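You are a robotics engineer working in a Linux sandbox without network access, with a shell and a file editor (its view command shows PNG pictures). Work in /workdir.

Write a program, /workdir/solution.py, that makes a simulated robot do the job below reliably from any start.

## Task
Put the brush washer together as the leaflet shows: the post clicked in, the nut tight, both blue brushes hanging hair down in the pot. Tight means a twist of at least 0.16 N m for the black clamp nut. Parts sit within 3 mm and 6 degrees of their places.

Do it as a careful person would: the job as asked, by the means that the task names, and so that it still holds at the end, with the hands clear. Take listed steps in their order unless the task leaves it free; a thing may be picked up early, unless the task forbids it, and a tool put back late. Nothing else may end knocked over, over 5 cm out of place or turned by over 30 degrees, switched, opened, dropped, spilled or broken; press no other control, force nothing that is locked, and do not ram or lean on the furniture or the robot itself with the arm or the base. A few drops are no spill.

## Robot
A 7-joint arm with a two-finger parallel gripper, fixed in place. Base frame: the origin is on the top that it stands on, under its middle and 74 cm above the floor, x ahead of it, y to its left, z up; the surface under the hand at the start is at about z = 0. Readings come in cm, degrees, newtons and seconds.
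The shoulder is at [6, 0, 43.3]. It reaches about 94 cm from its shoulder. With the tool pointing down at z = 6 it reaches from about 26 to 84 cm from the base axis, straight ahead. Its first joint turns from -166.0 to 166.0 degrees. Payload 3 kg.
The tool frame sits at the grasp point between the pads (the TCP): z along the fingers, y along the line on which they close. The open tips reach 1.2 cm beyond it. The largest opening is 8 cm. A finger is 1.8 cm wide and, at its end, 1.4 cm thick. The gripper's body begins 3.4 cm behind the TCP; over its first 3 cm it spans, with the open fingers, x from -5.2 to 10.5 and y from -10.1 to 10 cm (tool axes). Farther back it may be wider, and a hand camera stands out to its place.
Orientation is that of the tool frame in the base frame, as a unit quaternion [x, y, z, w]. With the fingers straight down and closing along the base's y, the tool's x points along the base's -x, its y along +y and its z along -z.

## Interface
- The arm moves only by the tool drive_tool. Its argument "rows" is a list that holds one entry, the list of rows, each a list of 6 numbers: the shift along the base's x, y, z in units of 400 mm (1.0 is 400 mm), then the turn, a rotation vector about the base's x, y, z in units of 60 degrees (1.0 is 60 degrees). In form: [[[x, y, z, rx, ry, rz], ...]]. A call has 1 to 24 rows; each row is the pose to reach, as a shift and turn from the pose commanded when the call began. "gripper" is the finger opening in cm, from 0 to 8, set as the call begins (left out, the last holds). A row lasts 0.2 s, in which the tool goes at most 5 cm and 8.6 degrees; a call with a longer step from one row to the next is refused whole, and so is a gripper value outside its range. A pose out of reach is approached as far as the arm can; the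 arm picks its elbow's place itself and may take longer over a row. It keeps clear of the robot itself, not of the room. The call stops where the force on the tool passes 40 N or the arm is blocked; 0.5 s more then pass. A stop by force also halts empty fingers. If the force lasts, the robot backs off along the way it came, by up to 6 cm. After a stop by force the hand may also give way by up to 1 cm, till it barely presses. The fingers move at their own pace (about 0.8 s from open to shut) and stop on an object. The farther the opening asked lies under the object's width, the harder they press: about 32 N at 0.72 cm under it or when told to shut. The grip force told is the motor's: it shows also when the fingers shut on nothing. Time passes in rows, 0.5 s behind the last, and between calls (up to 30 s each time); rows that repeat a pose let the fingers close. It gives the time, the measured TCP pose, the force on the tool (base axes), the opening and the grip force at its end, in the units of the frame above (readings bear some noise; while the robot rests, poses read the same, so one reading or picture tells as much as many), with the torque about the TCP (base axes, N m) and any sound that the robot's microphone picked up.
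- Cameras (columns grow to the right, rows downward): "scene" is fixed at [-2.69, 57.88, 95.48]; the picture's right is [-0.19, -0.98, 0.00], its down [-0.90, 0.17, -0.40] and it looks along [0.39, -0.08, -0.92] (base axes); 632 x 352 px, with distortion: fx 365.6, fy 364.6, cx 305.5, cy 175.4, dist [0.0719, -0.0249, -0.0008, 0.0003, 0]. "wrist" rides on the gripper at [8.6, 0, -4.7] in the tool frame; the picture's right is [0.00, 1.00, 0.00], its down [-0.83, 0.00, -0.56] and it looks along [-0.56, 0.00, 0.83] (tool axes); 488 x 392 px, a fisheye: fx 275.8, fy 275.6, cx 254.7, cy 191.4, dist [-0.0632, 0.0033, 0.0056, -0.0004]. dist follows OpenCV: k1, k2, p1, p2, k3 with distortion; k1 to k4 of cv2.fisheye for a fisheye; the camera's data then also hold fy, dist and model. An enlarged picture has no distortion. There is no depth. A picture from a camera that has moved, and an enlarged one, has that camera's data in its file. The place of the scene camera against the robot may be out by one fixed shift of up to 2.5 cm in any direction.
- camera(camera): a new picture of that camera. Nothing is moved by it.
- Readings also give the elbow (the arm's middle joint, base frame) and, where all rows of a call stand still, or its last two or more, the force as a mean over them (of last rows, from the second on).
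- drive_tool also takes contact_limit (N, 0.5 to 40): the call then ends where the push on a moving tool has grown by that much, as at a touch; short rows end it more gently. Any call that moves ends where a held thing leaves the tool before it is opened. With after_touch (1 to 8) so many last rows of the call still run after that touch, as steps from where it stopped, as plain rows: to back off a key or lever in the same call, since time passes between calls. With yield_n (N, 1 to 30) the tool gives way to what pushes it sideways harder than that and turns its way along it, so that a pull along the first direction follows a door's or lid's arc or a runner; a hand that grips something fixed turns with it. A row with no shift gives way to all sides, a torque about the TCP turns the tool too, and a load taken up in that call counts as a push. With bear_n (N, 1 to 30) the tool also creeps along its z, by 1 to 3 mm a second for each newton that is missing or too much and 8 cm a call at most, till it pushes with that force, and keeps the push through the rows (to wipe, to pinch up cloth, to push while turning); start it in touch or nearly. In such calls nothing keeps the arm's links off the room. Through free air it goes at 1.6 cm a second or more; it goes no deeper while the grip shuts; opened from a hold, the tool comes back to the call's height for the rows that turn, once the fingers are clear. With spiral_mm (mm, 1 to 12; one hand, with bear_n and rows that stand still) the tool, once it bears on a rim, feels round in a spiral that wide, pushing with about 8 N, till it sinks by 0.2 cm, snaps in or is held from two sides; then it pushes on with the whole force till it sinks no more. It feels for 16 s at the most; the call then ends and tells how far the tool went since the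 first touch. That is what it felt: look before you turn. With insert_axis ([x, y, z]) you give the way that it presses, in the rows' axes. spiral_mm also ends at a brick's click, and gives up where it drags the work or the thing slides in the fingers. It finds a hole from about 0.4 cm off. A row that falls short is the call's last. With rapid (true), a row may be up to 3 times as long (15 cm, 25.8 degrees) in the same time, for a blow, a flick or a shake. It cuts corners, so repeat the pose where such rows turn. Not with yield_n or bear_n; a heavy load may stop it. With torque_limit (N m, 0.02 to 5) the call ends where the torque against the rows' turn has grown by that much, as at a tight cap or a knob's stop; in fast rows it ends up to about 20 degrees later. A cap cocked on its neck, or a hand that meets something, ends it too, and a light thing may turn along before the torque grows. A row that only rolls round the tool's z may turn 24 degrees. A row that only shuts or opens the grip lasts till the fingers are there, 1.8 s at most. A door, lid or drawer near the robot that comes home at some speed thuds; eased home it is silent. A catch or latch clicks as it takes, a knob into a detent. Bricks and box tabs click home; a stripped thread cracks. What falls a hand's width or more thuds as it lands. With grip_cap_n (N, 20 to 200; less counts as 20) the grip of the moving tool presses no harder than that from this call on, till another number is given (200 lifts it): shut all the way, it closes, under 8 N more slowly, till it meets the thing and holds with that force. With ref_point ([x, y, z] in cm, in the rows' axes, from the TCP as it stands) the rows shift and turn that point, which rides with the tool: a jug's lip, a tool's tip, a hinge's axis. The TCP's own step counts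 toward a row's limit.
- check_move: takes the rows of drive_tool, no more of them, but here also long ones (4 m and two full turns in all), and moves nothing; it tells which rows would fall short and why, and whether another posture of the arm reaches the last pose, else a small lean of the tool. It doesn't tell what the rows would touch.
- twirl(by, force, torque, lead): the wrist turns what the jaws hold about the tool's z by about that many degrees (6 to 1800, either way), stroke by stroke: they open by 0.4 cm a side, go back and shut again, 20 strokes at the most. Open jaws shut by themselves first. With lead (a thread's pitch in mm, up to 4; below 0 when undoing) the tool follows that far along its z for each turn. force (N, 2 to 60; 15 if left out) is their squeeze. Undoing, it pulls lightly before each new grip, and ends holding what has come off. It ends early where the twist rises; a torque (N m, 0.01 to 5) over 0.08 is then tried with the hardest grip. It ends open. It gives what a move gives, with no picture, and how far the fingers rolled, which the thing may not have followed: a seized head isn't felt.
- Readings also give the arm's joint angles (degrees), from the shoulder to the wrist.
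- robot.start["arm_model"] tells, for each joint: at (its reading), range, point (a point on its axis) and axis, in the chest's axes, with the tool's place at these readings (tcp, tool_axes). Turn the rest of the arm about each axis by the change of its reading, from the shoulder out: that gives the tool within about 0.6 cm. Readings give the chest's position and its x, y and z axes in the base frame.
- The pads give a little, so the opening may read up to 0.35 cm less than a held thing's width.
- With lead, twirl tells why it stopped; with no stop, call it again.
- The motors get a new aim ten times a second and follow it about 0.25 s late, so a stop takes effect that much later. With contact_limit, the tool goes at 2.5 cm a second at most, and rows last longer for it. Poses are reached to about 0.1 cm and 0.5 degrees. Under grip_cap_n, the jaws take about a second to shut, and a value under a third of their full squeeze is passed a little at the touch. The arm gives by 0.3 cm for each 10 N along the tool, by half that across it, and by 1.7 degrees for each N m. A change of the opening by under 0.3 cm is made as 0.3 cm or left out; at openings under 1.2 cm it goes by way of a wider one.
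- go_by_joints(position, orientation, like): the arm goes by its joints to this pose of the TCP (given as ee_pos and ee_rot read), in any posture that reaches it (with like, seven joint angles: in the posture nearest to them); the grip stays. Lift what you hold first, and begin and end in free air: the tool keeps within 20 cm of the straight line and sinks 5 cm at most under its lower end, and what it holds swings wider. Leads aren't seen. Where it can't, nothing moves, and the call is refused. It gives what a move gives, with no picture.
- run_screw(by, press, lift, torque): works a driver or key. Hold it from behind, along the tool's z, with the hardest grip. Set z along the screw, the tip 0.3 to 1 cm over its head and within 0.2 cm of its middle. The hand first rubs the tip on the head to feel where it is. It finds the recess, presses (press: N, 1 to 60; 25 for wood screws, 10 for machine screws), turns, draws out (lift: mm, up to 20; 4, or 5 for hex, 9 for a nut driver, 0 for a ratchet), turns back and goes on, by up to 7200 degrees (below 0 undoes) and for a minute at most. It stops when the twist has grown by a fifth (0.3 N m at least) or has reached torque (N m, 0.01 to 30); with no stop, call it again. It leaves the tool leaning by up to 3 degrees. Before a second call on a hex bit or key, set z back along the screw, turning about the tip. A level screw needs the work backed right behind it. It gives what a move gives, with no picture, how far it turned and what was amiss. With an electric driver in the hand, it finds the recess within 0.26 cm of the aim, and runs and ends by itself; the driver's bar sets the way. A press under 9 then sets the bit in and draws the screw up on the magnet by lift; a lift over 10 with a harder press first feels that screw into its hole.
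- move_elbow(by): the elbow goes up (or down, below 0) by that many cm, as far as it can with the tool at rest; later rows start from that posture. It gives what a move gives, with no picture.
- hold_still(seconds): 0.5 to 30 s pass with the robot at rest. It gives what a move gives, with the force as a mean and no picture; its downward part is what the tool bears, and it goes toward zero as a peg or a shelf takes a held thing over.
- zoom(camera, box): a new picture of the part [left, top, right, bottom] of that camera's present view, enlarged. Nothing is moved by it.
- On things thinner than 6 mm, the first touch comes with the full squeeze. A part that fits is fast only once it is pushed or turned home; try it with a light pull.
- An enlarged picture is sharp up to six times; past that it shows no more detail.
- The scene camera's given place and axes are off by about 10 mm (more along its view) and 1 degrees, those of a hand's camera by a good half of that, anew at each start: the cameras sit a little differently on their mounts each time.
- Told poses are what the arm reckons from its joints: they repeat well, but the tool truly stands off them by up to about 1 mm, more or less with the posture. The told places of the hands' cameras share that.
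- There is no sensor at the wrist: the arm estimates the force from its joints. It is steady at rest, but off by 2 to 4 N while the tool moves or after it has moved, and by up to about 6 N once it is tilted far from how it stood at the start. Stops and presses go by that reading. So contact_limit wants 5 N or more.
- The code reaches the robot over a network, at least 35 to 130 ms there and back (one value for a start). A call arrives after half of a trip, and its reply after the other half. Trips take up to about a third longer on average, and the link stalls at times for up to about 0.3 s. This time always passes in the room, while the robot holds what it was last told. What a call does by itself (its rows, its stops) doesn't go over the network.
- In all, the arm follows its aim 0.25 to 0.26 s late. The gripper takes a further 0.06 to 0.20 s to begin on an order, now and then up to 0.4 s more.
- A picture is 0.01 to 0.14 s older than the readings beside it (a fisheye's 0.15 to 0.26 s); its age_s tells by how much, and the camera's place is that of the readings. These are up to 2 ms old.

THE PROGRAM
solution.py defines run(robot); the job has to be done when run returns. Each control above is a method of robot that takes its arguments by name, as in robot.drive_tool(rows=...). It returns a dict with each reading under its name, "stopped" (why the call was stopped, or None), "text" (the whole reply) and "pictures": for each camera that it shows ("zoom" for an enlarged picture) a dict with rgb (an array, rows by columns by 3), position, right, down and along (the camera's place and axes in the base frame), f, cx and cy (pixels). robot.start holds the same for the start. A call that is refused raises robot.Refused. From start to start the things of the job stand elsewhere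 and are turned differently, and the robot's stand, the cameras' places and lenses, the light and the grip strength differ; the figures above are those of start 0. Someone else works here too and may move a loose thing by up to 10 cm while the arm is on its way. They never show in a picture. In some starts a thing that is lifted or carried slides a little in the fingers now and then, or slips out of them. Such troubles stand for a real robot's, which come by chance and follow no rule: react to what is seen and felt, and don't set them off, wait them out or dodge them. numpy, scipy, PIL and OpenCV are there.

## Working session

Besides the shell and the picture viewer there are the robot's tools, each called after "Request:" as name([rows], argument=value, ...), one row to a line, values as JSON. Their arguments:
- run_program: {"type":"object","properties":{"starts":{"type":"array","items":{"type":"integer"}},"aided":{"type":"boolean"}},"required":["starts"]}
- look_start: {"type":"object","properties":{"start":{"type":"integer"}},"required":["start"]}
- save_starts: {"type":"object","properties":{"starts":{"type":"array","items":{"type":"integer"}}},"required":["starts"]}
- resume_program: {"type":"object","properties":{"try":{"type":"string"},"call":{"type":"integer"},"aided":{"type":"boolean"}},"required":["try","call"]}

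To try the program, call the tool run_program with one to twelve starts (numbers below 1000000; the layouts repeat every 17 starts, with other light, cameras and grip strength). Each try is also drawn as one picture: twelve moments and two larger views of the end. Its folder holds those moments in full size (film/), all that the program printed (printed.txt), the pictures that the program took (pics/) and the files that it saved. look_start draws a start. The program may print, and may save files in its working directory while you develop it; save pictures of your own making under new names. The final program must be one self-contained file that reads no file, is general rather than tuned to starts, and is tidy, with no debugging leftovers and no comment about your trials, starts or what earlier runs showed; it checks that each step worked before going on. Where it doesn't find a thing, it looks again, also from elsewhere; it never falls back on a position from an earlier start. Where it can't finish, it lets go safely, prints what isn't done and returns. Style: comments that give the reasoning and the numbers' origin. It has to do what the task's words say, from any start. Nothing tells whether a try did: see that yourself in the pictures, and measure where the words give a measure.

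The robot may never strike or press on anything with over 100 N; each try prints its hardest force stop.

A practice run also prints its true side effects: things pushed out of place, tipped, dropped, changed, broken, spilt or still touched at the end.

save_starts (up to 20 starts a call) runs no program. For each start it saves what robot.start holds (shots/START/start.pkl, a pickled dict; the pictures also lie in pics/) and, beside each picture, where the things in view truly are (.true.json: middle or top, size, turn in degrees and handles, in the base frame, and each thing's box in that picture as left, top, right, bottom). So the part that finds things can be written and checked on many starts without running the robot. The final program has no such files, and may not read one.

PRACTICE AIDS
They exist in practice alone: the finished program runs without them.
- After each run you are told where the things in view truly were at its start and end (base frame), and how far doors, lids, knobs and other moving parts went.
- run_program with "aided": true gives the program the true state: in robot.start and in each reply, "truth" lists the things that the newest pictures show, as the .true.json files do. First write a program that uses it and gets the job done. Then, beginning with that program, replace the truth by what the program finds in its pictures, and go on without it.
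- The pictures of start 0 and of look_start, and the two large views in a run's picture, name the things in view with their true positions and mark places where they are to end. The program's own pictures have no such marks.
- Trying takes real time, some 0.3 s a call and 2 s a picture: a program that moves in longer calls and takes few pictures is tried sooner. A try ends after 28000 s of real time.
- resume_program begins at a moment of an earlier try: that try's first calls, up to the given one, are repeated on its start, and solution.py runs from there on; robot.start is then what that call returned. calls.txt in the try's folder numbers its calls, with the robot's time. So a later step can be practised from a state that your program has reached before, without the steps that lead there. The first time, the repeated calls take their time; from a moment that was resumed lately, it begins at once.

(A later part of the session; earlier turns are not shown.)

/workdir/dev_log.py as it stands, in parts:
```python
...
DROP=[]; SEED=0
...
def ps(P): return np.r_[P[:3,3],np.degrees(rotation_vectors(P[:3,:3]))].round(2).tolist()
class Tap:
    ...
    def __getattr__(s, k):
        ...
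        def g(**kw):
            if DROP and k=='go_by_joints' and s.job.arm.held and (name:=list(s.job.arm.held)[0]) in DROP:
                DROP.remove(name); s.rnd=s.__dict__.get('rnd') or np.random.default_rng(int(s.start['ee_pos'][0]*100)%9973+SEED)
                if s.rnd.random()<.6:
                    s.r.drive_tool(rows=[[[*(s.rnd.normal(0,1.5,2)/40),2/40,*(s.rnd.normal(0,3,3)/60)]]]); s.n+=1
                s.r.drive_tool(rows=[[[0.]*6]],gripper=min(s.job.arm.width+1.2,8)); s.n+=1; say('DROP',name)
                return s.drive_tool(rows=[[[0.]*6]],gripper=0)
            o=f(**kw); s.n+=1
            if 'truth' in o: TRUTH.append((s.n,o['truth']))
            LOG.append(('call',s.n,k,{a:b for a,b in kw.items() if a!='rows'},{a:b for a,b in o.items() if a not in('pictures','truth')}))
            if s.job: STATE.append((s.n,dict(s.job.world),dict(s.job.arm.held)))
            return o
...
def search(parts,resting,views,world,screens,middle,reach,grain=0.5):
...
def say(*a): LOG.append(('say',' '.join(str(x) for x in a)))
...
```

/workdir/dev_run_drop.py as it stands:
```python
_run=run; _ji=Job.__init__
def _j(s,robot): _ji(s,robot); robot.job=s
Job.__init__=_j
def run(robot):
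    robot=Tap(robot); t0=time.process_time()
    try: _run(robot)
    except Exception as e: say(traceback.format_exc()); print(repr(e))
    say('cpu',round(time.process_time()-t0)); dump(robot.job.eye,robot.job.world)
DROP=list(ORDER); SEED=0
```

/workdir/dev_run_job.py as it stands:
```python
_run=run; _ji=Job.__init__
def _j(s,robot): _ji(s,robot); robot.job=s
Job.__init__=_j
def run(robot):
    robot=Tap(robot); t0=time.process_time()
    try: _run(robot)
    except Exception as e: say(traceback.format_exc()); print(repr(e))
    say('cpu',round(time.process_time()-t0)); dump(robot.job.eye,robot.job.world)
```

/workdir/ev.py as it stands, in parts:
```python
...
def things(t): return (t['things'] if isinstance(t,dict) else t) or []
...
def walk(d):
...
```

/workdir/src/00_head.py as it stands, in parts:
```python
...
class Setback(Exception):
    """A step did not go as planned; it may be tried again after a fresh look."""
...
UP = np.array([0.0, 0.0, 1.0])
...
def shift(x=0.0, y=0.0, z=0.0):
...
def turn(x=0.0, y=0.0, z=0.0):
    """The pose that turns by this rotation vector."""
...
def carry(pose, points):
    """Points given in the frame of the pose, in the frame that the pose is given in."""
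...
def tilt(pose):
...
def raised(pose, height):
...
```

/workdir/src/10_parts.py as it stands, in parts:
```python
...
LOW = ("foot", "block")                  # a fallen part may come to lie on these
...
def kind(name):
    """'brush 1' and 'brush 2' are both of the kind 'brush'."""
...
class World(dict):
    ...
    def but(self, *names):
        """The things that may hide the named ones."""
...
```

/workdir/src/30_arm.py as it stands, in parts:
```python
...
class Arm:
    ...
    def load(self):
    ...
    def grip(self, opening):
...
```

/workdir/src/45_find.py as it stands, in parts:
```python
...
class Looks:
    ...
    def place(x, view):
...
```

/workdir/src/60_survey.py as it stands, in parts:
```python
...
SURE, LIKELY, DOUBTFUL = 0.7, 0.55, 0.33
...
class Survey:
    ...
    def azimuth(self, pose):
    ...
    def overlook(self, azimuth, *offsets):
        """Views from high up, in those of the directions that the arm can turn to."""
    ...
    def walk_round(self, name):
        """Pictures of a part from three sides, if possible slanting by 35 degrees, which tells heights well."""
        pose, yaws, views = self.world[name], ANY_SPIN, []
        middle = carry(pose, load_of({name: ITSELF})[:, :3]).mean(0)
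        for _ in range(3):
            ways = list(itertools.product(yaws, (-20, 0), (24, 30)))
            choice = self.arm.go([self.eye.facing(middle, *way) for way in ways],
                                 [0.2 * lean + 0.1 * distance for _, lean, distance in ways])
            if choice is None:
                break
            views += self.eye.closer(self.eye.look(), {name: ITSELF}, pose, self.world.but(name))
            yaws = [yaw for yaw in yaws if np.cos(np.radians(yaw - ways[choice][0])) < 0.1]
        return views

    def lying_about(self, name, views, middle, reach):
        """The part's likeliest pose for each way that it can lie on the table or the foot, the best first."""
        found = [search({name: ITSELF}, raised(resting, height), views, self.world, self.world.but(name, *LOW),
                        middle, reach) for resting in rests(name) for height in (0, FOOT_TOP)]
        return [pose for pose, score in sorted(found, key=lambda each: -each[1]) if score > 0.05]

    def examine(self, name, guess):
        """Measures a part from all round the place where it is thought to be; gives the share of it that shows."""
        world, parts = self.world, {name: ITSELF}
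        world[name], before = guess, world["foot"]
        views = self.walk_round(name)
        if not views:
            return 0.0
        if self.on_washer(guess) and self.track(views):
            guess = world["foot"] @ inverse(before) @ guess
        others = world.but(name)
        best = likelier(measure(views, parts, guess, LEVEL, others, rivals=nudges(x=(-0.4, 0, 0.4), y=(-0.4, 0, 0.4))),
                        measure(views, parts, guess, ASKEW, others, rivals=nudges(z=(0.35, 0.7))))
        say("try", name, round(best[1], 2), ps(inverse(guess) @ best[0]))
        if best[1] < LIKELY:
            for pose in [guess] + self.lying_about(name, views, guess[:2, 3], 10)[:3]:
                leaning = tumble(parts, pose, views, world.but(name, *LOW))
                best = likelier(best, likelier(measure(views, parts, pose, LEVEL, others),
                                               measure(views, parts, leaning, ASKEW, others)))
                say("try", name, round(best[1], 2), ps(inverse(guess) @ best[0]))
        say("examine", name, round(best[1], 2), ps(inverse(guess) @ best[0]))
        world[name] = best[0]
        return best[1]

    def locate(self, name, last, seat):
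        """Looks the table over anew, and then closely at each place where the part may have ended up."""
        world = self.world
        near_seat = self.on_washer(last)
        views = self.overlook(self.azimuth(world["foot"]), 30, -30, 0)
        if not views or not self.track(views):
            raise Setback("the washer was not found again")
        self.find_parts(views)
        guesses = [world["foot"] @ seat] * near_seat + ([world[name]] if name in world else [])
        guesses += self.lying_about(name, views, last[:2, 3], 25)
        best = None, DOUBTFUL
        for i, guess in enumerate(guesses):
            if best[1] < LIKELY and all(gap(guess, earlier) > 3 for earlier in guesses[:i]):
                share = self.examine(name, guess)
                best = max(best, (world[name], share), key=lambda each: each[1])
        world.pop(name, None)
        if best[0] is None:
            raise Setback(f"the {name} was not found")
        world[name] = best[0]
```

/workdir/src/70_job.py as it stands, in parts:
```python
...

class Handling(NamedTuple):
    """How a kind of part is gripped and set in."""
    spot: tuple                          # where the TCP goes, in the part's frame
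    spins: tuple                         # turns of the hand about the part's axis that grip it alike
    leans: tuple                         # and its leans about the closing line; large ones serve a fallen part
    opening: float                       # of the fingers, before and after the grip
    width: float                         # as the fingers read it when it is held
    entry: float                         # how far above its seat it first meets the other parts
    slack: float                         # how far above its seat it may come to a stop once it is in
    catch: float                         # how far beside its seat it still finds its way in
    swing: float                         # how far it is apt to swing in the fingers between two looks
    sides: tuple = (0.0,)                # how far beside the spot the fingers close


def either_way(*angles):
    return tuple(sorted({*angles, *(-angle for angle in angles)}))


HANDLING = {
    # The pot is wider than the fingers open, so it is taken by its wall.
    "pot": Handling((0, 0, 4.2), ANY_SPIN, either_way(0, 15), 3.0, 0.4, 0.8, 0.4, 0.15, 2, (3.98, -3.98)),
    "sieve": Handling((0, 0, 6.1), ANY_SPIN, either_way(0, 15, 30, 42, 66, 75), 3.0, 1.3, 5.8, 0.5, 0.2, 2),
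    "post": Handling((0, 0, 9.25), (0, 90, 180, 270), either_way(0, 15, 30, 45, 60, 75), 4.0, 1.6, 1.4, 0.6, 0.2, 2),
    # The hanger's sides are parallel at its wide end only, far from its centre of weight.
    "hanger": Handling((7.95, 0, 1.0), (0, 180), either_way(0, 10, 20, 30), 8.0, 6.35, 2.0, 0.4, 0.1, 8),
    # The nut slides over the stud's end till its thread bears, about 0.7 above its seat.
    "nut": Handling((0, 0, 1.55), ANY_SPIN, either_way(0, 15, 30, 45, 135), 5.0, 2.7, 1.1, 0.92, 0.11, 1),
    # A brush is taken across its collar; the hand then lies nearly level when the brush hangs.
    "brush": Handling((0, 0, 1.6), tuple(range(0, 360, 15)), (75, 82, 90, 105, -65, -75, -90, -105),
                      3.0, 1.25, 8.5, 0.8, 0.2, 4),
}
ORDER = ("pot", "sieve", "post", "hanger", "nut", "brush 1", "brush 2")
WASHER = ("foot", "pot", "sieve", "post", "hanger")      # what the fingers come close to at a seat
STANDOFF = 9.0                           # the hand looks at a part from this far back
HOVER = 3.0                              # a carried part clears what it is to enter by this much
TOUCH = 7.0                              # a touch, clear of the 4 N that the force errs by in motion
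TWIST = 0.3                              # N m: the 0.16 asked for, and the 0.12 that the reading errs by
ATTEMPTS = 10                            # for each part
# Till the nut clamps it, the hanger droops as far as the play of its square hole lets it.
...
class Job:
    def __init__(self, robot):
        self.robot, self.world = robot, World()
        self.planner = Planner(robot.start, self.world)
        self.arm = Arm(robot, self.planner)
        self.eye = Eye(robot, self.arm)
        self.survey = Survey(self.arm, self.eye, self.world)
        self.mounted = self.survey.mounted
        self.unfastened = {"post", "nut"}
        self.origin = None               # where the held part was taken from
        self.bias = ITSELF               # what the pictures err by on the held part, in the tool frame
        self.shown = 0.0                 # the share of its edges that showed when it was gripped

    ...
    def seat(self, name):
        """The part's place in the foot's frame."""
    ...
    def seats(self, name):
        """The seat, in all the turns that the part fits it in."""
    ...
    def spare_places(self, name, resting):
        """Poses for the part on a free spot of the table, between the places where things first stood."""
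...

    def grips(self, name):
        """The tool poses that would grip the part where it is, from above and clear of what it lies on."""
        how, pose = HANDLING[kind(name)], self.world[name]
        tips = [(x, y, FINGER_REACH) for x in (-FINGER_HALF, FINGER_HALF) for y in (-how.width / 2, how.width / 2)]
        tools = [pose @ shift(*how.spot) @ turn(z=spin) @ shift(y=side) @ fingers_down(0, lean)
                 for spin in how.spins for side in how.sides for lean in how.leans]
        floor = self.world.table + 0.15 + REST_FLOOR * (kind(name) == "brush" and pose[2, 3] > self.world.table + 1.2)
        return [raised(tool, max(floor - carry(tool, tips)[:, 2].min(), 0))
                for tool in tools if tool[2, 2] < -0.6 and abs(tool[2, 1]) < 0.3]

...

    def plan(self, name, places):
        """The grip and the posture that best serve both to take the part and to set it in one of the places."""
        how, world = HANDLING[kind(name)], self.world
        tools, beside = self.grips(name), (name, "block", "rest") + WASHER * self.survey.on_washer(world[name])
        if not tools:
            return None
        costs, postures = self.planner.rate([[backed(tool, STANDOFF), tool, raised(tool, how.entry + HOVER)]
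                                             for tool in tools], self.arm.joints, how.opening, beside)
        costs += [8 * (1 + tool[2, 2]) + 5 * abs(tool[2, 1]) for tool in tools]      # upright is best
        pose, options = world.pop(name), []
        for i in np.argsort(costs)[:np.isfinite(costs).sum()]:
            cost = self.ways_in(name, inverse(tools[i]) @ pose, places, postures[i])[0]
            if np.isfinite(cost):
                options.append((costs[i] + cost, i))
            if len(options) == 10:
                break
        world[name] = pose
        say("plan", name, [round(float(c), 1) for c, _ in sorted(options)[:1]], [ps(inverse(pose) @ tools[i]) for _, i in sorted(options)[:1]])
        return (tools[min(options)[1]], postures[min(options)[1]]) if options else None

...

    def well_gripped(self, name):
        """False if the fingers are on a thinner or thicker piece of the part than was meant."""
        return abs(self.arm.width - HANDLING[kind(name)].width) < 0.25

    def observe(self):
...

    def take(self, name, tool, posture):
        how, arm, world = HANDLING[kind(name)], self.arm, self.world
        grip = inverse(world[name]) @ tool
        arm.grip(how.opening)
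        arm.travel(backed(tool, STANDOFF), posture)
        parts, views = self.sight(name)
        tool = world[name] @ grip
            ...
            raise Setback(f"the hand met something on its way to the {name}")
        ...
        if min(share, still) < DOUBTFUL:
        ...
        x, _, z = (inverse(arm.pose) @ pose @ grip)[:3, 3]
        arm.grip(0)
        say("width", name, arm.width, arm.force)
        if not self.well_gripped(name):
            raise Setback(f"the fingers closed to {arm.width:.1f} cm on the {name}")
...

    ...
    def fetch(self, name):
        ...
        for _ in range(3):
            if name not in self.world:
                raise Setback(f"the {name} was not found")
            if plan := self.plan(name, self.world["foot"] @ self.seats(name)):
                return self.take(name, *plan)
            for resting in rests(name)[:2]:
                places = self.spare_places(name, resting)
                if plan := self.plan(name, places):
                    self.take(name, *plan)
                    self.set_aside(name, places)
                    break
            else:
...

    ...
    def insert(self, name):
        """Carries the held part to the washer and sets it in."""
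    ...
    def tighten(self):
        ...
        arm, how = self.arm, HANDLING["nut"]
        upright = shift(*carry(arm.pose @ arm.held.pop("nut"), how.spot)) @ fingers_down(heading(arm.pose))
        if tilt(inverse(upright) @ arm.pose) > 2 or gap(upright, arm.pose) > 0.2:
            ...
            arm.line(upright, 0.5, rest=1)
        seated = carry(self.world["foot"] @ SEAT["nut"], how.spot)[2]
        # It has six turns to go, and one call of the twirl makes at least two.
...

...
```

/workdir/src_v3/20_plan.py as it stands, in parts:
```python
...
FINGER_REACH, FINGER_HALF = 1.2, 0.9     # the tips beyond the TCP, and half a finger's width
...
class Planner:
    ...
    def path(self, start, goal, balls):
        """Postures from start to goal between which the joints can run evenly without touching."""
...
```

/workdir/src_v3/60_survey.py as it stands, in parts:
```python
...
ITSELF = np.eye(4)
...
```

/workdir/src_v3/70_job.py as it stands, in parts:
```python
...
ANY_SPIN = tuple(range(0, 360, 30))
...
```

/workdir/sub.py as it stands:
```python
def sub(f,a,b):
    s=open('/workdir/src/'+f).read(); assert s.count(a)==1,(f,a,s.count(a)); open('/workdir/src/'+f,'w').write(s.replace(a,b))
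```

```bash
cd /workdir; python - <<'E'
import sys; sys.path.insert(0,'.')
from ev import *
d=load('021_start104')
for e,n,v,P,t,_ in walk(d):
    if 150<=n<=216 and e[0]=='search' and 'sieve' in e[2] and 'foot' not in e[2]:
        print(n,e[1],'tilt %d z %.1f'%(tilt(e[3]),e[3][2,3]),e[5] if len(e[5])<3 else '',e[6],e[9][0] is not None and ps(e[9][0])[:3].round(1),round(e[9][1],2),[x['centre'] for x in things(t) if 'sieve' in x['name']] if t else '')
E
```

```text
161 [54, 55] tilt 0 z 0.0 [19.407 47.741] 60 [69.8 86.9 -0. ] 0.2 [[44.6, 73.4, 3.5]]
161 [54, 55] tilt 0 z 0.0 [44.51 73.06] 25 [69.9 87.  -0. ] 0.2 [[44.6, 73.4, 3.5]]
161 [54, 55] tilt 0 z 1.8 [44.51 73.06] 25 [68.3 84.5  1.8] 0.2 [[44.6, 73.4, 3.5]]
161 [54, 55] tilt 117 z 3.8 [44.51 73.06] 25 [25.  45.5  3.8] 0.14 [[44.6, 73.4, 3.5]]
161 [54, 55] tilt 117 z 5.6 [44.51 73.06] 25 [19.5 71.4  5.6] 0.22 [[44.6, 73.4, 3.5]]
177 [56, 57, 58, 59, 60, 61] tilt 0 z 0.0 [19.474 71.395] 10 [12.4 65.5 -0. ] 0.03 [[44.6, 73.4, 3.5]]
177 [56, 57, 58, 59, 60, 61] tilt 0 z 1.8 [19.474 71.395] 10 [11.8 65.9  1.8] 0.01 [[44.6, 73.4, 3.5]]
177 [56, 57, 58, 59, 60, 61] tilt 117 z 3.8 [19.474 71.395] 10 [18.8 65.   3.8] 0.12 [[44.6, 73.4, 3.5]]
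177 [56, 57, 58, 59, 60, 61] tilt 117 z 5.6 [19.474 71.395] 10 [20.5 68.2  5.6] 0.08 [[44.6, 73.4, 3.5]]
191 [62, 63, 64, 65, 66, 67] tilt 0 z 0.0 [24.965 45.512] 10 [19.3 45.6 -0. ] 0.09 [[44.6, 73.4, 3.5]]
191 [62, 63, 64, 65, 66, 67] tilt 0 z 1.8 [24.965 45.512] 10 [16.5 46.8  1.8] 0.05 [[44.6, 73.4, 3.5]]
191 [62, 63, 64, 65, 66, 67] tilt 117 z 3.8 [24.965 45.512] 10 [18.7 45.7  3.8] 0.17 [[44.6, 73.4, 3.5]]
191 [62, 63, 64, 65, 66, 67] tilt 117 z 5.6 [24.965 45.512] 10 [22.3 51.1  5.6] 0.26 [[44.6, 73.4, 3.5]]
199 [68, 69] tilt 0 z 0.0 [19.38  47.747] 60 [78.1 83.7 -0. ] 0.17 [[44.6, 73.4, 3.5]]
205 [68, 69, 70, 71] tilt 0 z 0.0 [19.38  47.747] 60 [44.5 73.1 -0. ] 0.55 [[44.6, 73.4, 3.5]]
205 [68, 69] tilt 0 z 0.0 [18.791 64.978] 25 [18.9 66.4 -0. ] 0.18 [[44.6, 73.4, 3.5]]
205 [68, 69] tilt 0 z 1.8 [18.791 64.978] 25 [18.1 64.7  1.8] 0.19 [[44.6, 73.4, 3.5]]
205 [68, 69] tilt 117 z 3.8 [18.791 64.978] 25 [19.9 73.1  3.8] 0.22 [[44.6, 73.4, 3.5]]
205 [68, 69] tilt 117 z 5.6 [18.791 64.978] 25 [17.3 63.4  5.6] 0.19 [[44.6, 73.4, 3.5]]
```

```bash
cd /workdir; python - <<'E'
import sys; sys.path.insert(0,'/workdir')
from sub import sub
J='70_job.py'
s=open('/workdir/src/'+J).read()
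i=s.index('class Handling'); j=s.index('ORDER = ')
s=s[:i]+'''class Handling(NamedTuple):
    """How a kind of part is gripped and set in."""
    # Where the TCP goes (x and z in the part's frame), and the width that the fingers read there.
    # The first spot serves to mount the part, the others only to move it to a handier place.
    spots: tuple
    spins: tuple                         # turns of the hand about the part's axis that grip it alike
    leans: tuple                         # and its leans about the closing line; large ones serve a fallen part
    opening: float                       # of the fingers, before and after the grip
    entry: float                         # how far above its seat it first meets the other parts
    slack: float                         # how far above its seat it may come to a stop once it is in
    catch: float                         # how far beside its seat it still finds its way in
    swing: float                         # how far it is apt to swing in the fingers between two looks
    sides: tuple = (0.0,)                # how far beside the spot the fingers close


def leans_to(most, step=15):
    return tuple(range(-most, most + 1, step))


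HANDLING = {
    # The pot is wider than the fingers open, so it is taken by its wall.
    "pot": Handling(((0, 4.2, 0.4), (0, 5.9, 0.45)), ANY_SPIN, leans_to(45), opening=3.0,
                    entry=0.8, slack=0.4, catch=0.15, swing=2, sides=(3.98, -3.98)),
    "sieve": Handling(((0, 6.1, 1.3),), ANY_SPIN, leans_to(140, 14), opening=3.0,
                      entry=5.8, slack=0.5, catch=0.2, swing=2),
    "post": Handling(((0, 9.25, 1.6), (0, 5.0, 1.6), (0, 1.0, 1.6)), (0, 90, 180, 270), leans_to(135), opening=4.0,
                     entry=1.4, slack=0.6, catch=0.2, swing=2),
    # The hanger's sides are parallel at its wide end only, far from its centre of weight.
    "hanger": Handling(((7.95, 1.0, 6.35),), (0, 180), leans_to(30, 10), opening=8.0,
                       entry=2.0, slack=0.4, catch=0.1, swing=8),
    # The nut slides over the stud's end till its thread bears, about 0.7 above its seat.
    "nut": Handling(((0, 1.55, 2.7), (0, 0.6, 2.7)), ANY_SPIN, leans_to(180), opening=5.0,
                    entry=1.1, slack=0.92, catch=0.11, swing=1),
    # A brush is taken across its collar; the hand then lies nearly level when the brush hangs.
    "brush": Handling(((0, 1.6, 1.25), (0, 4.5, 0.65), (0, -2.5, 0.65), (0, 7.4, 0.4)), tuple(range(0, 360, 15)),
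                      (75, 82, 90, 105, -65, -75, -90, -105), opening=3.0, entry=8.5, slack=0.8, catch=0.2, swing=4),
}
'''+s[j:]
open('/workdir/src/'+J,'w').write(s)
sub(J,'''    def grips(self, name):
        """The tool poses that would grip the part where it is, from above and clear of what it lies on."""
        how, pose = HANDLING[kind(name)], self.world[name]
        tips = [(x, y, FINGER_REACH) for x in (-FINGER_HALF, FINGER_HALF) for y in (-how.width / 2, how.width / 2)]
        tools = [pose @ shift(*how.spot) @ turn(z=spin)''','''    def grips(self, name, spot):
        """The tool poses that would grip the part at that spot, from above and clear of what it lies on."""
        how, pose = HANDLING[kind(name)], self.world[name]
        tips = [(x, y, FINGER_REACH) for x in (-FINGER_HALF, FINGER_HALF) for y in (-spot[2] / 2, spot[2] / 2)]
        tools = [pose @ shift(spot[0], 0, spot[1]) @ turn(z=spin)''')
sub(J,'''    def plan(self, name, places):
        """The grip and the posture that best serve both to take the part and to set it in one of the places."""
        how, world = HANDLING[kind(name)], self.world
        tools, beside = self.grips(name), (''','''    def plan(self, name, places, spot):
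        """The tool pose, posture and width that best serve both to take the part and to set it in a place."""
        how, world = HANDLING[kind(name)], self.world
        tools, beside = self.grips(name, spot), (''')
sub(J,'''postures[min(options)[1]]) if options''','''postures[min(options)[1]], spot[2]) if options''')
sub(J,'''    def well_gripped(self, name):
        """False if the fingers are on a thinner or thicker piece of the part than was meant."""
        return abs(self.arm.width - HANDLING[kind(name)].width) < 0.25
''','''    def well_gripped(self):
        """False if the fingers are on a thinner or thicker piece of the part than was meant."""
        return abs(self.arm.width - self.width) < 0.25
''')
s=open('/workdir/src/'+J).read().replace('self.well_gripped(name)','self.well_gripped()'); open('/workdir/src/'+J,'w').write(s)
sub(J,'''    def take(self, name, tool, posture):''','''    def take(self, name, tool, posture, width):''')
sub(J,'''        arm.grip(0)
''','''        arm.grip(0)
        self.width = width
''')
sub(J,'''        self.origin = None               # where the held part was taken from
''','''        self.origin = None               # where the held part was taken from
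        self.width = 0.0                 # what the fingers should read on it
''')
sub(J,'''        for _ in range(3):
            if name not in self.world:
                raise Setback(f"the {name} was not found")
            if plan := self.plan(name, self.world["foot"] @ self.seats(name)):
                return self.take(name, *plan)
            for resting in rests(name)[:2]:
                places = self.spare_places(name, resting)
                if plan := self.plan(name, places):
''','''        if name not in self.world:
            raise Setback(f"the {name} was not found")
        spots = HANDLING[kind(name)].spots
        for _ in range(3):
            if plan := self.plan(name, self.world["foot"] @ self.seats(name), spots[0]):
                return self.take(name, *plan)
            for resting, spot in itertools.product(rests(name), spots):
                places = self.spare_places(name, resting)
                if plan := self.plan(name, places, spot):
''')
sub(J,'''        upright = shift(*carry(arm.pose @ arm.held.pop("nut"), how.spot)) @''','''        spot = how.spots[0][1] * UP
        upright = shift(*carry(arm.pose @ arm.held.pop("nut"), spot)) @''')
sub(J,'''SEAT["nut"], how.spot)[2]''','''SEAT["nut"], spot)[2]''')
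S='60_survey.py'
sub(S,'''    def lying_about(self, name, views, middle, reach):
        """The part's likeliest pose for each way that it can lie on the table or the foot, the best first."""
        found = [search({name: ITSELF}, raised(resting, height), views, self.world, self.world.but(name, *LOW),
                        middle, reach) for resting in rests(name) for height in (0, FOOT_TOP)]
''','''    def lying_about(self, name, views, *areas):
        """The part's likeliest poses, lying any way on the table or the foot within the areas (middle, reach)."""
        found = [search({name: ITSELF}, raised(resting, height), views, self.world, self.world.but(name, *LOW), *area)
                 for resting in rests(name) for height in (0, FOOT_TOP) for area in areas]
''')
sub(S,'self.lying_about(name, views, guess[:2, 3], 10)[:3]','self.lying_about(name, views, (guess[:2, 3], 10))[:3]')
sub(S,'''        views = self.overlook(self.azimuth(world["foot"]), 30, -30, 0)
        if not views''','''        # Each time from slightly other sides, since the fingers hide a piece of each picture.
        aside = self.arm.planner.random.uniform(-12, 12)
        views = self.overlook(self.azimuth(last) + aside, 15, -15)
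        views += self.overlook(self.azimuth(world["foot"]) + aside, 30, 0, -30)
        if not views''')
sub(S,'''        guesses += self.lying_about(name, views, last[:2, 3], 25)
        best = None, DOUBTFUL
''','''        guesses += self.lying_about(name, views, (last[:2, 3], 25), (world["foot"][:2, 3], 60))
        best = None, (LIKELY + DOUBTFUL) / 2
''')
s=open('/workdir/dev_log.py').read()
a=s.index("            if DROP and k=="); b=s.index("            o=f(**kw); s.n+=1")
s=s[:a]+'''            if DROP and k=='go_by_joints' and s.job.arm.held and (name:=list(s.job.arm.held)[0]) in DROP:
              s.rnd=s.__dict__.get('rnd') or np.random.default_rng(int(s.start['ee_pos'][0]*100)%9973+SEED)
              if s.rnd.random()<.6:
                DROP.remove(name); to=np.array(kw['position'])-s.job.arm.aim[:3,3]; to*=min(s.rnd.uniform(.1,.7),14/np.linalg.norm(to)); sp=s.rnd.normal(0,5,3)
                s.r.drive_tool(rows=[[[*(to*q/40),*(sp*q/60)] for q in (1/3,2/3,1)]]); s.n+=1
                s.r.drive_tool(rows=[[[0.]*6]*4],gripper=min(s.job.arm.width+1.5,8)); s.n+=1; say('DROP',name)
                return s.drive_tool(rows=[[[0.]*6]],gripper=0)
'''+s[b:]
open('/workdir/dev_log.py','w').write(s)
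open('/workdir/dev_run_drop.py','w').write(open('/workdir/dev_run_job.py').read()+"DROP=['pot','sieve','post']*2; SEED=1; ORDER=ORDER[:3]\n")
E
sh mk.sh dev_run_drop.py
```

```text
(no output)
```

Request:
run_program(starts=[0,1,2,3,4,5], aided=true)

```text
start 0: the program ran to its end; ended at 1506 s after 722 calls; force stops 0; side effects: none; picture: runs/022_start0/film.png
truly, at the start (base frame, cm): brush washer foot middle [25.0, 48.1, 0.9], turned 15.0 degrees; steel rinsing pot middle [23.1, 23.1, 3.0], turned -81.0 degrees; rinsing sieve middle [52.4, 37.2, 3.5], turned -28.0 degrees; red brush hanger middle [29.5, 77.6, 0.5], turned -120.0 degrees; blue wash brush middle [39.2, 23.1, 1.6], turned 7.0 degrees; blue wash brush middle [44.0, 23.7, 1.6], turned 7.0 degrees; square washer post middle [25.1, 62.0, 7.3], turned -62.0 degrees; black clamp nut middle [39.4, 71.6, 0.7], turned -122.0 degrees; double brush rest middle [41.7, 22.8, 0.8], turned -83.0 degrees
truly, at the end (base frame, cm): brush washer foot middle [25.0, 48.1, 0.9], turned 15.0 degrees; steel rinsing pot middle [27.4, 48.8, 4.0], turned -68.0 degrees; rinsing sieve middle [27.4, 48.9, 4.9], turned 13.0 degrees; red brush hanger middle [29.5, 77.6, 0.5], turned -120.0 degrees; blue wash brush middle [39.2, 23.1, 1.6], turned 7.0 degrees; blue wash brush middle [44.0, 23.7, 1.6], turned 7.0 degrees; square washer post middle [6.8, 61.6, 0.8], turned 126.0 degrees; black clamp nut middle [39.4, 71.6, 0.7], turned -122.0 degrees
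Setback: the pot slipped out of the fingers.
Setback: the pot slipped out of the fingers.
Setback: the sieve slipped out of the fingers.
Setback: the post slipped out of the fingers.
Setback: the post was not found.
Setback: no clear way for the arm.
Setback: no clear way for the arm.
Setback: no clear way for the arm.
Setback: the post was not found.
Setback: no clear way for the arm.
Setback: no clear way for the arm.
Setback: no clear way for the arm.
Setback: no clear way for the arm.
Not done: post not mounted.

start 1: the program ran to its end; ended at 594 s after 357 calls; force stops 0; side effects: none; picture: runs/022_start1/film.png
truly, at the start (base frame, cm): brush washer foot middle [19.9, 51.2, 0.9], turned -47.0 degrees; steel rinsing pot middle [21.5, 33.5, 3.0], turned -10.0 degrees; rinsing sieve middle [26.9, 22.1, 3.5], turned -123.0 degrees; red brush hanger middle [14.8, 79.9, 0.5], turned -98.0 degrees; blue wash brush middle [36.8, 27.8, 1.6], turned 0.0 degrees; blue wash brush middle [41.6, 27.8, 1.6], turned 0.0 degrees; square washer post middle [23.2, 68.0, 7.3], turned -117.0 degrees; black clamp nut middle [31.9, 69.6, 0.7], turned 61.0 degrees; double brush rest middle [39.2, 27.2, 0.8], turned -90.0 degrees
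truly, at the end (base frame, cm): brush washer foot middle [19.9, 51.2, 0.9], turned -47.0 degrees; steel rinsing pot middle [21.5, 49.4, 4.0], turned 14.0 degrees; rinsing sieve middle [21.5, 49.5, 4.9], turned -108.0 degrees; red brush hanger middle [14.8, 79.9, 0.5], turned -98.0 degrees; blue wash brush middle [36.8, 27.8, 1.6], turned 0.0 degrees; blue wash brush middle [41.6, 27.8, 1.6], turned 0.0 degrees; square washer post middle [16.1, 55.2, 7.1], turned 132.0 degrees; black clamp nut middle [31.9, 69.6, 0.7], turned 61.0 degrees
Setback: the pot slipped out of the fingers.
Setback: the post slipped out of the fingers.
Setback: the post slipped out of the fingers.
The brush washer is put together.

start 2: the program ran to its end; ended at 1431 s after 714 calls; force stops 0; side effects: none; picture: runs/022_start2/film.png
truly, at the start (base frame, cm): brush washer foot middle [19.4, 47.7, 0.9], turned 38.0 degrees; steel rinsing pot middle [38.8, 45.2, 3.0], turned 27.0 degrees; rinsing sieve middle [44.6, 73.1, 3.5], turned 58.0 degrees; red brush hanger middle [-11.5, 36.5, 0.5], turned 20.0 degrees; blue wash brush middle [18.7, 65.6, 1.6], turned 115.0 degrees; blue wash brush middle [16.7, 70.0, 1.6], turned 115.0 degrees; square washer post middle [10.3, 36.0, 7.3], turned 16.0 degrees; black clamp nut middle [12.2, 54.1, 0.7], turned -77.0 degrees; small peg block middle [10.3, 36.0, 1.0], turned 16.0 degrees; double brush rest middle [18.2, 68.1, 0.8], turned 25.0 degrees
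truly, at the end (base frame, cm): brush washer foot middle [19.4, 47.7, 0.9], turned 38.0 degrees; steel rinsing pot middle [21.4, 49.2, 4.0], turned 32.0 degrees; rinsing sieve middle [23.9, 49.2, 10.5], turned -169.0 degrees; red brush hanger middle [-11.5, 36.5, 0.5], turned 20.0 degrees; blue wash brush middle [18.7, 65.6, 1.6], turned 115.0 degrees; blue wash brush middle [16.7, 70.0, 1.6], turned 115.0 degrees; square washer post middle [10.3, 36.0, 7.3], turned 16.0 degrees; black clamp nut middle [12.2, 54.1, 0.7], turned -77.0 degrees
Setback: the pot slipped out of the fingers.
Setback: the sieve slipped out of the fingers.
Setback: the sieve was not found.
Setback: the sieve was not found.
Setback: the sieve was not found.
Setback: the sieve was not found.
Setback: the sieve was not found.
Setback: the sieve was not found.
Setback: the sieve was not found.
Setback: the sieve was not found.
Setback: the sieve was not found.
Not done: sieve, post not mounted.

start 3: the program ran to its end; ended at 844 s after 502 calls; force stops 0; side effects: bw sieve was dropped, not set down; picture: runs/022_start3/film.png
truly, at the start (base frame, cm): brush washer foot middle [49.6, 30.4, 0.9], turned -78.0 degrees; steel rinsing pot middle [37.9, 20.6, 3.0], turned -143.0 degrees; rinsing sieve middle [64.7, 9.4, 3.5], turned 25.0 degrees; red brush hanger middle [77.7, 44.1, 0.5], turned -125.0 degrees; blue wash brush middle [44.8, 7.5, 1.6], turned -78.0 degrees; blue wash brush middle [45.8, 2.8, 1.6], turned -78.0 degrees; square washer post middle [59.7, 40.6, 7.3], turned -147.0 degrees; black clamp nut middle [67.6, 20.5, 0.7], turned -107.0 degrees; double brush rest middle [44.7, 5.0, 0.8], turned -168.0 degrees
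truly, at the end (base frame, cm): brush washer foot middle [49.6, 30.4, 0.9], turned -78.0 degrees; steel rinsing pot middle [50.2, 27.9, 4.0], turned -125.0 degrees; rinsing sieve middle [50.1, 28.1, 4.9], turned 54.0 degrees; red brush hanger middle [77.7, 44.1, 0.5], turned -125.0 degrees; blue wash brush middle [44.8, 7.5, 1.6], turned -78.0 degrees; blue wash brush middle [45.8, 2.8, 1.6], turned -78.0 degrees; square washer post middle [48.5, 35.8, 7.1], turned 102.0 degrees; black clamp nut middle [67.6, 20.5, 0.7], turned -107.0 degrees
Setback: the pot slipped out of the fingers.
Setback: the pot slipped out of the fingers.
Setback: the sieve slipped out of the fingers.
Setback: the sieve slipped out of the fingers.
Setback: the post slipped out of the fingers.
Setback: the post slipped out of the fingers.
The brush washer is put together.

start 4: the program ran to its end; ended at 864 s after 519 calls; force stops 0; side effects: none; picture: runs/022_start4/film.png
truly, at the start (base frame, cm): brush washer foot middle [9.0, 50.5, 0.9], turned 22.0 degrees; steel rinsing pot middle [18.3, 24.9, 3.0], turned 1.0 degrees; rinsing sieve middle [27.7, 44.2, 3.5], turned -176.0 degrees; red brush hanger middle [30.7, 77.5, 0.5], turned -88.0 degrees; blue wash brush middle [42.6, 43.2, 1.6], turned -31.0 degrees; blue wash brush middle [46.7, 40.7, 1.6], turned -31.0 degrees; square washer post middle [23.5, 56.7, 7.3], turned -92.0 degrees; black clamp nut middle [31.5, 66.1, 0.7], turned 164.0 degrees; double brush rest middle [44.3, 41.5, 0.8], turned -121.0 degrees; small peg block middle [23.5, 56.7, 1.0], turned -92.0 degrees
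truly, at the end (base frame, cm): brush washer foot middle [9.0, 50.5, 0.9], turned 22.0 degrees; steel rinsing pot middle [11.3, 51.4, 4.0], turned 51.0 degrees; rinsing sieve middle [11.3, 51.7, 4.9], turned -176.0 degrees; red brush hanger middle [30.7, 77.5, 0.5], turned -88.0 degrees; blue wash brush middle [42.6, 43.2, 1.6], turned -31.0 degrees; blue wash brush middle [46.7, 40.7, 1.6], turned -31.0 degrees; square washer post middle [3.9, 48.4, 7.1], turned 22.0 degrees; black clamp nut middle [31.5, 66.1, 0.7], turned 164.0 degrees
Setback: the sieve slipped out of the fingers.
Setback: the sieve slipped out of the fingers.
Setback: the sieve does not sit as it should.
Setback: the sieve does not sit as it should.
Setback: the post slipped out of the fingers.
Setback: the post slipped out of the fingers.
The brush washer is put together.

start 5: the program ran to its end; ended at 1063 s after 616 calls; force stops 0; side effects: none; picture: runs/022_start5/film.png
truly, at the start (base frame, cm): brush washer foot middle [48.1, 22.4, 0.9], turned -139.0 degrees; steel rinsing pot middle [30.7, 17.1, 3.0], turned 61.0 degrees; rinsing sieve middle [49.5, -10.6, 3.5], turned 56.0 degrees; red brush hanger middle [64.0, 35.6, 0.5], turned -145.0 degrees; blue wash brush middle [35.7, 3.2, 1.6], turned -27.0 degrees; blue wash brush middle [39.9, 1.0, 1.6], turned -27.0 degrees; square washer post middle [39.6, 35.2, 7.3], turned -142.0 degrees; black clamp nut middle [61.5, 15.9, 0.7], turned 106.0 degrees; double brush rest middle [37.5, 1.6, 0.8], turned -118.0 degrees
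truly, at the end (base frame, cm): brush washer foot middle [48.1, 22.4, 0.9], turned -139.0 degrees; steel rinsing pot middle [46.1, 20.7, 4.0], turned 73.0 degrees; rinsing sieve middle [46.1, 20.7, 4.9], turned 96.0 degrees; red brush hanger middle [64.3, 36.2, 0.5], turned -143.0 degrees; blue wash brush middle [35.7, 3.2, 1.6], turned -27.0 degrees; blue wash brush middle [39.9, 1.0, 1.6], turned -27.0 degrees; square washer post middle [52.2, 26.1, 7.1], turned 132.0 degrees; black clamp nut middle [61.5, 15.9, 0.7], turned 106.0 degrees
Setback: the pot slipped out of the fingers.
Setback: the sieve slipped out of the fingers.
Setback: the sieve slipped out of the fingers.
Setback: the post slipped out of the fingers.
Setback: the post slipped out of the fingers.
Setback: the post can't be gripped where it is.
Setback: the post was not found.
The brush washer is put together.
```

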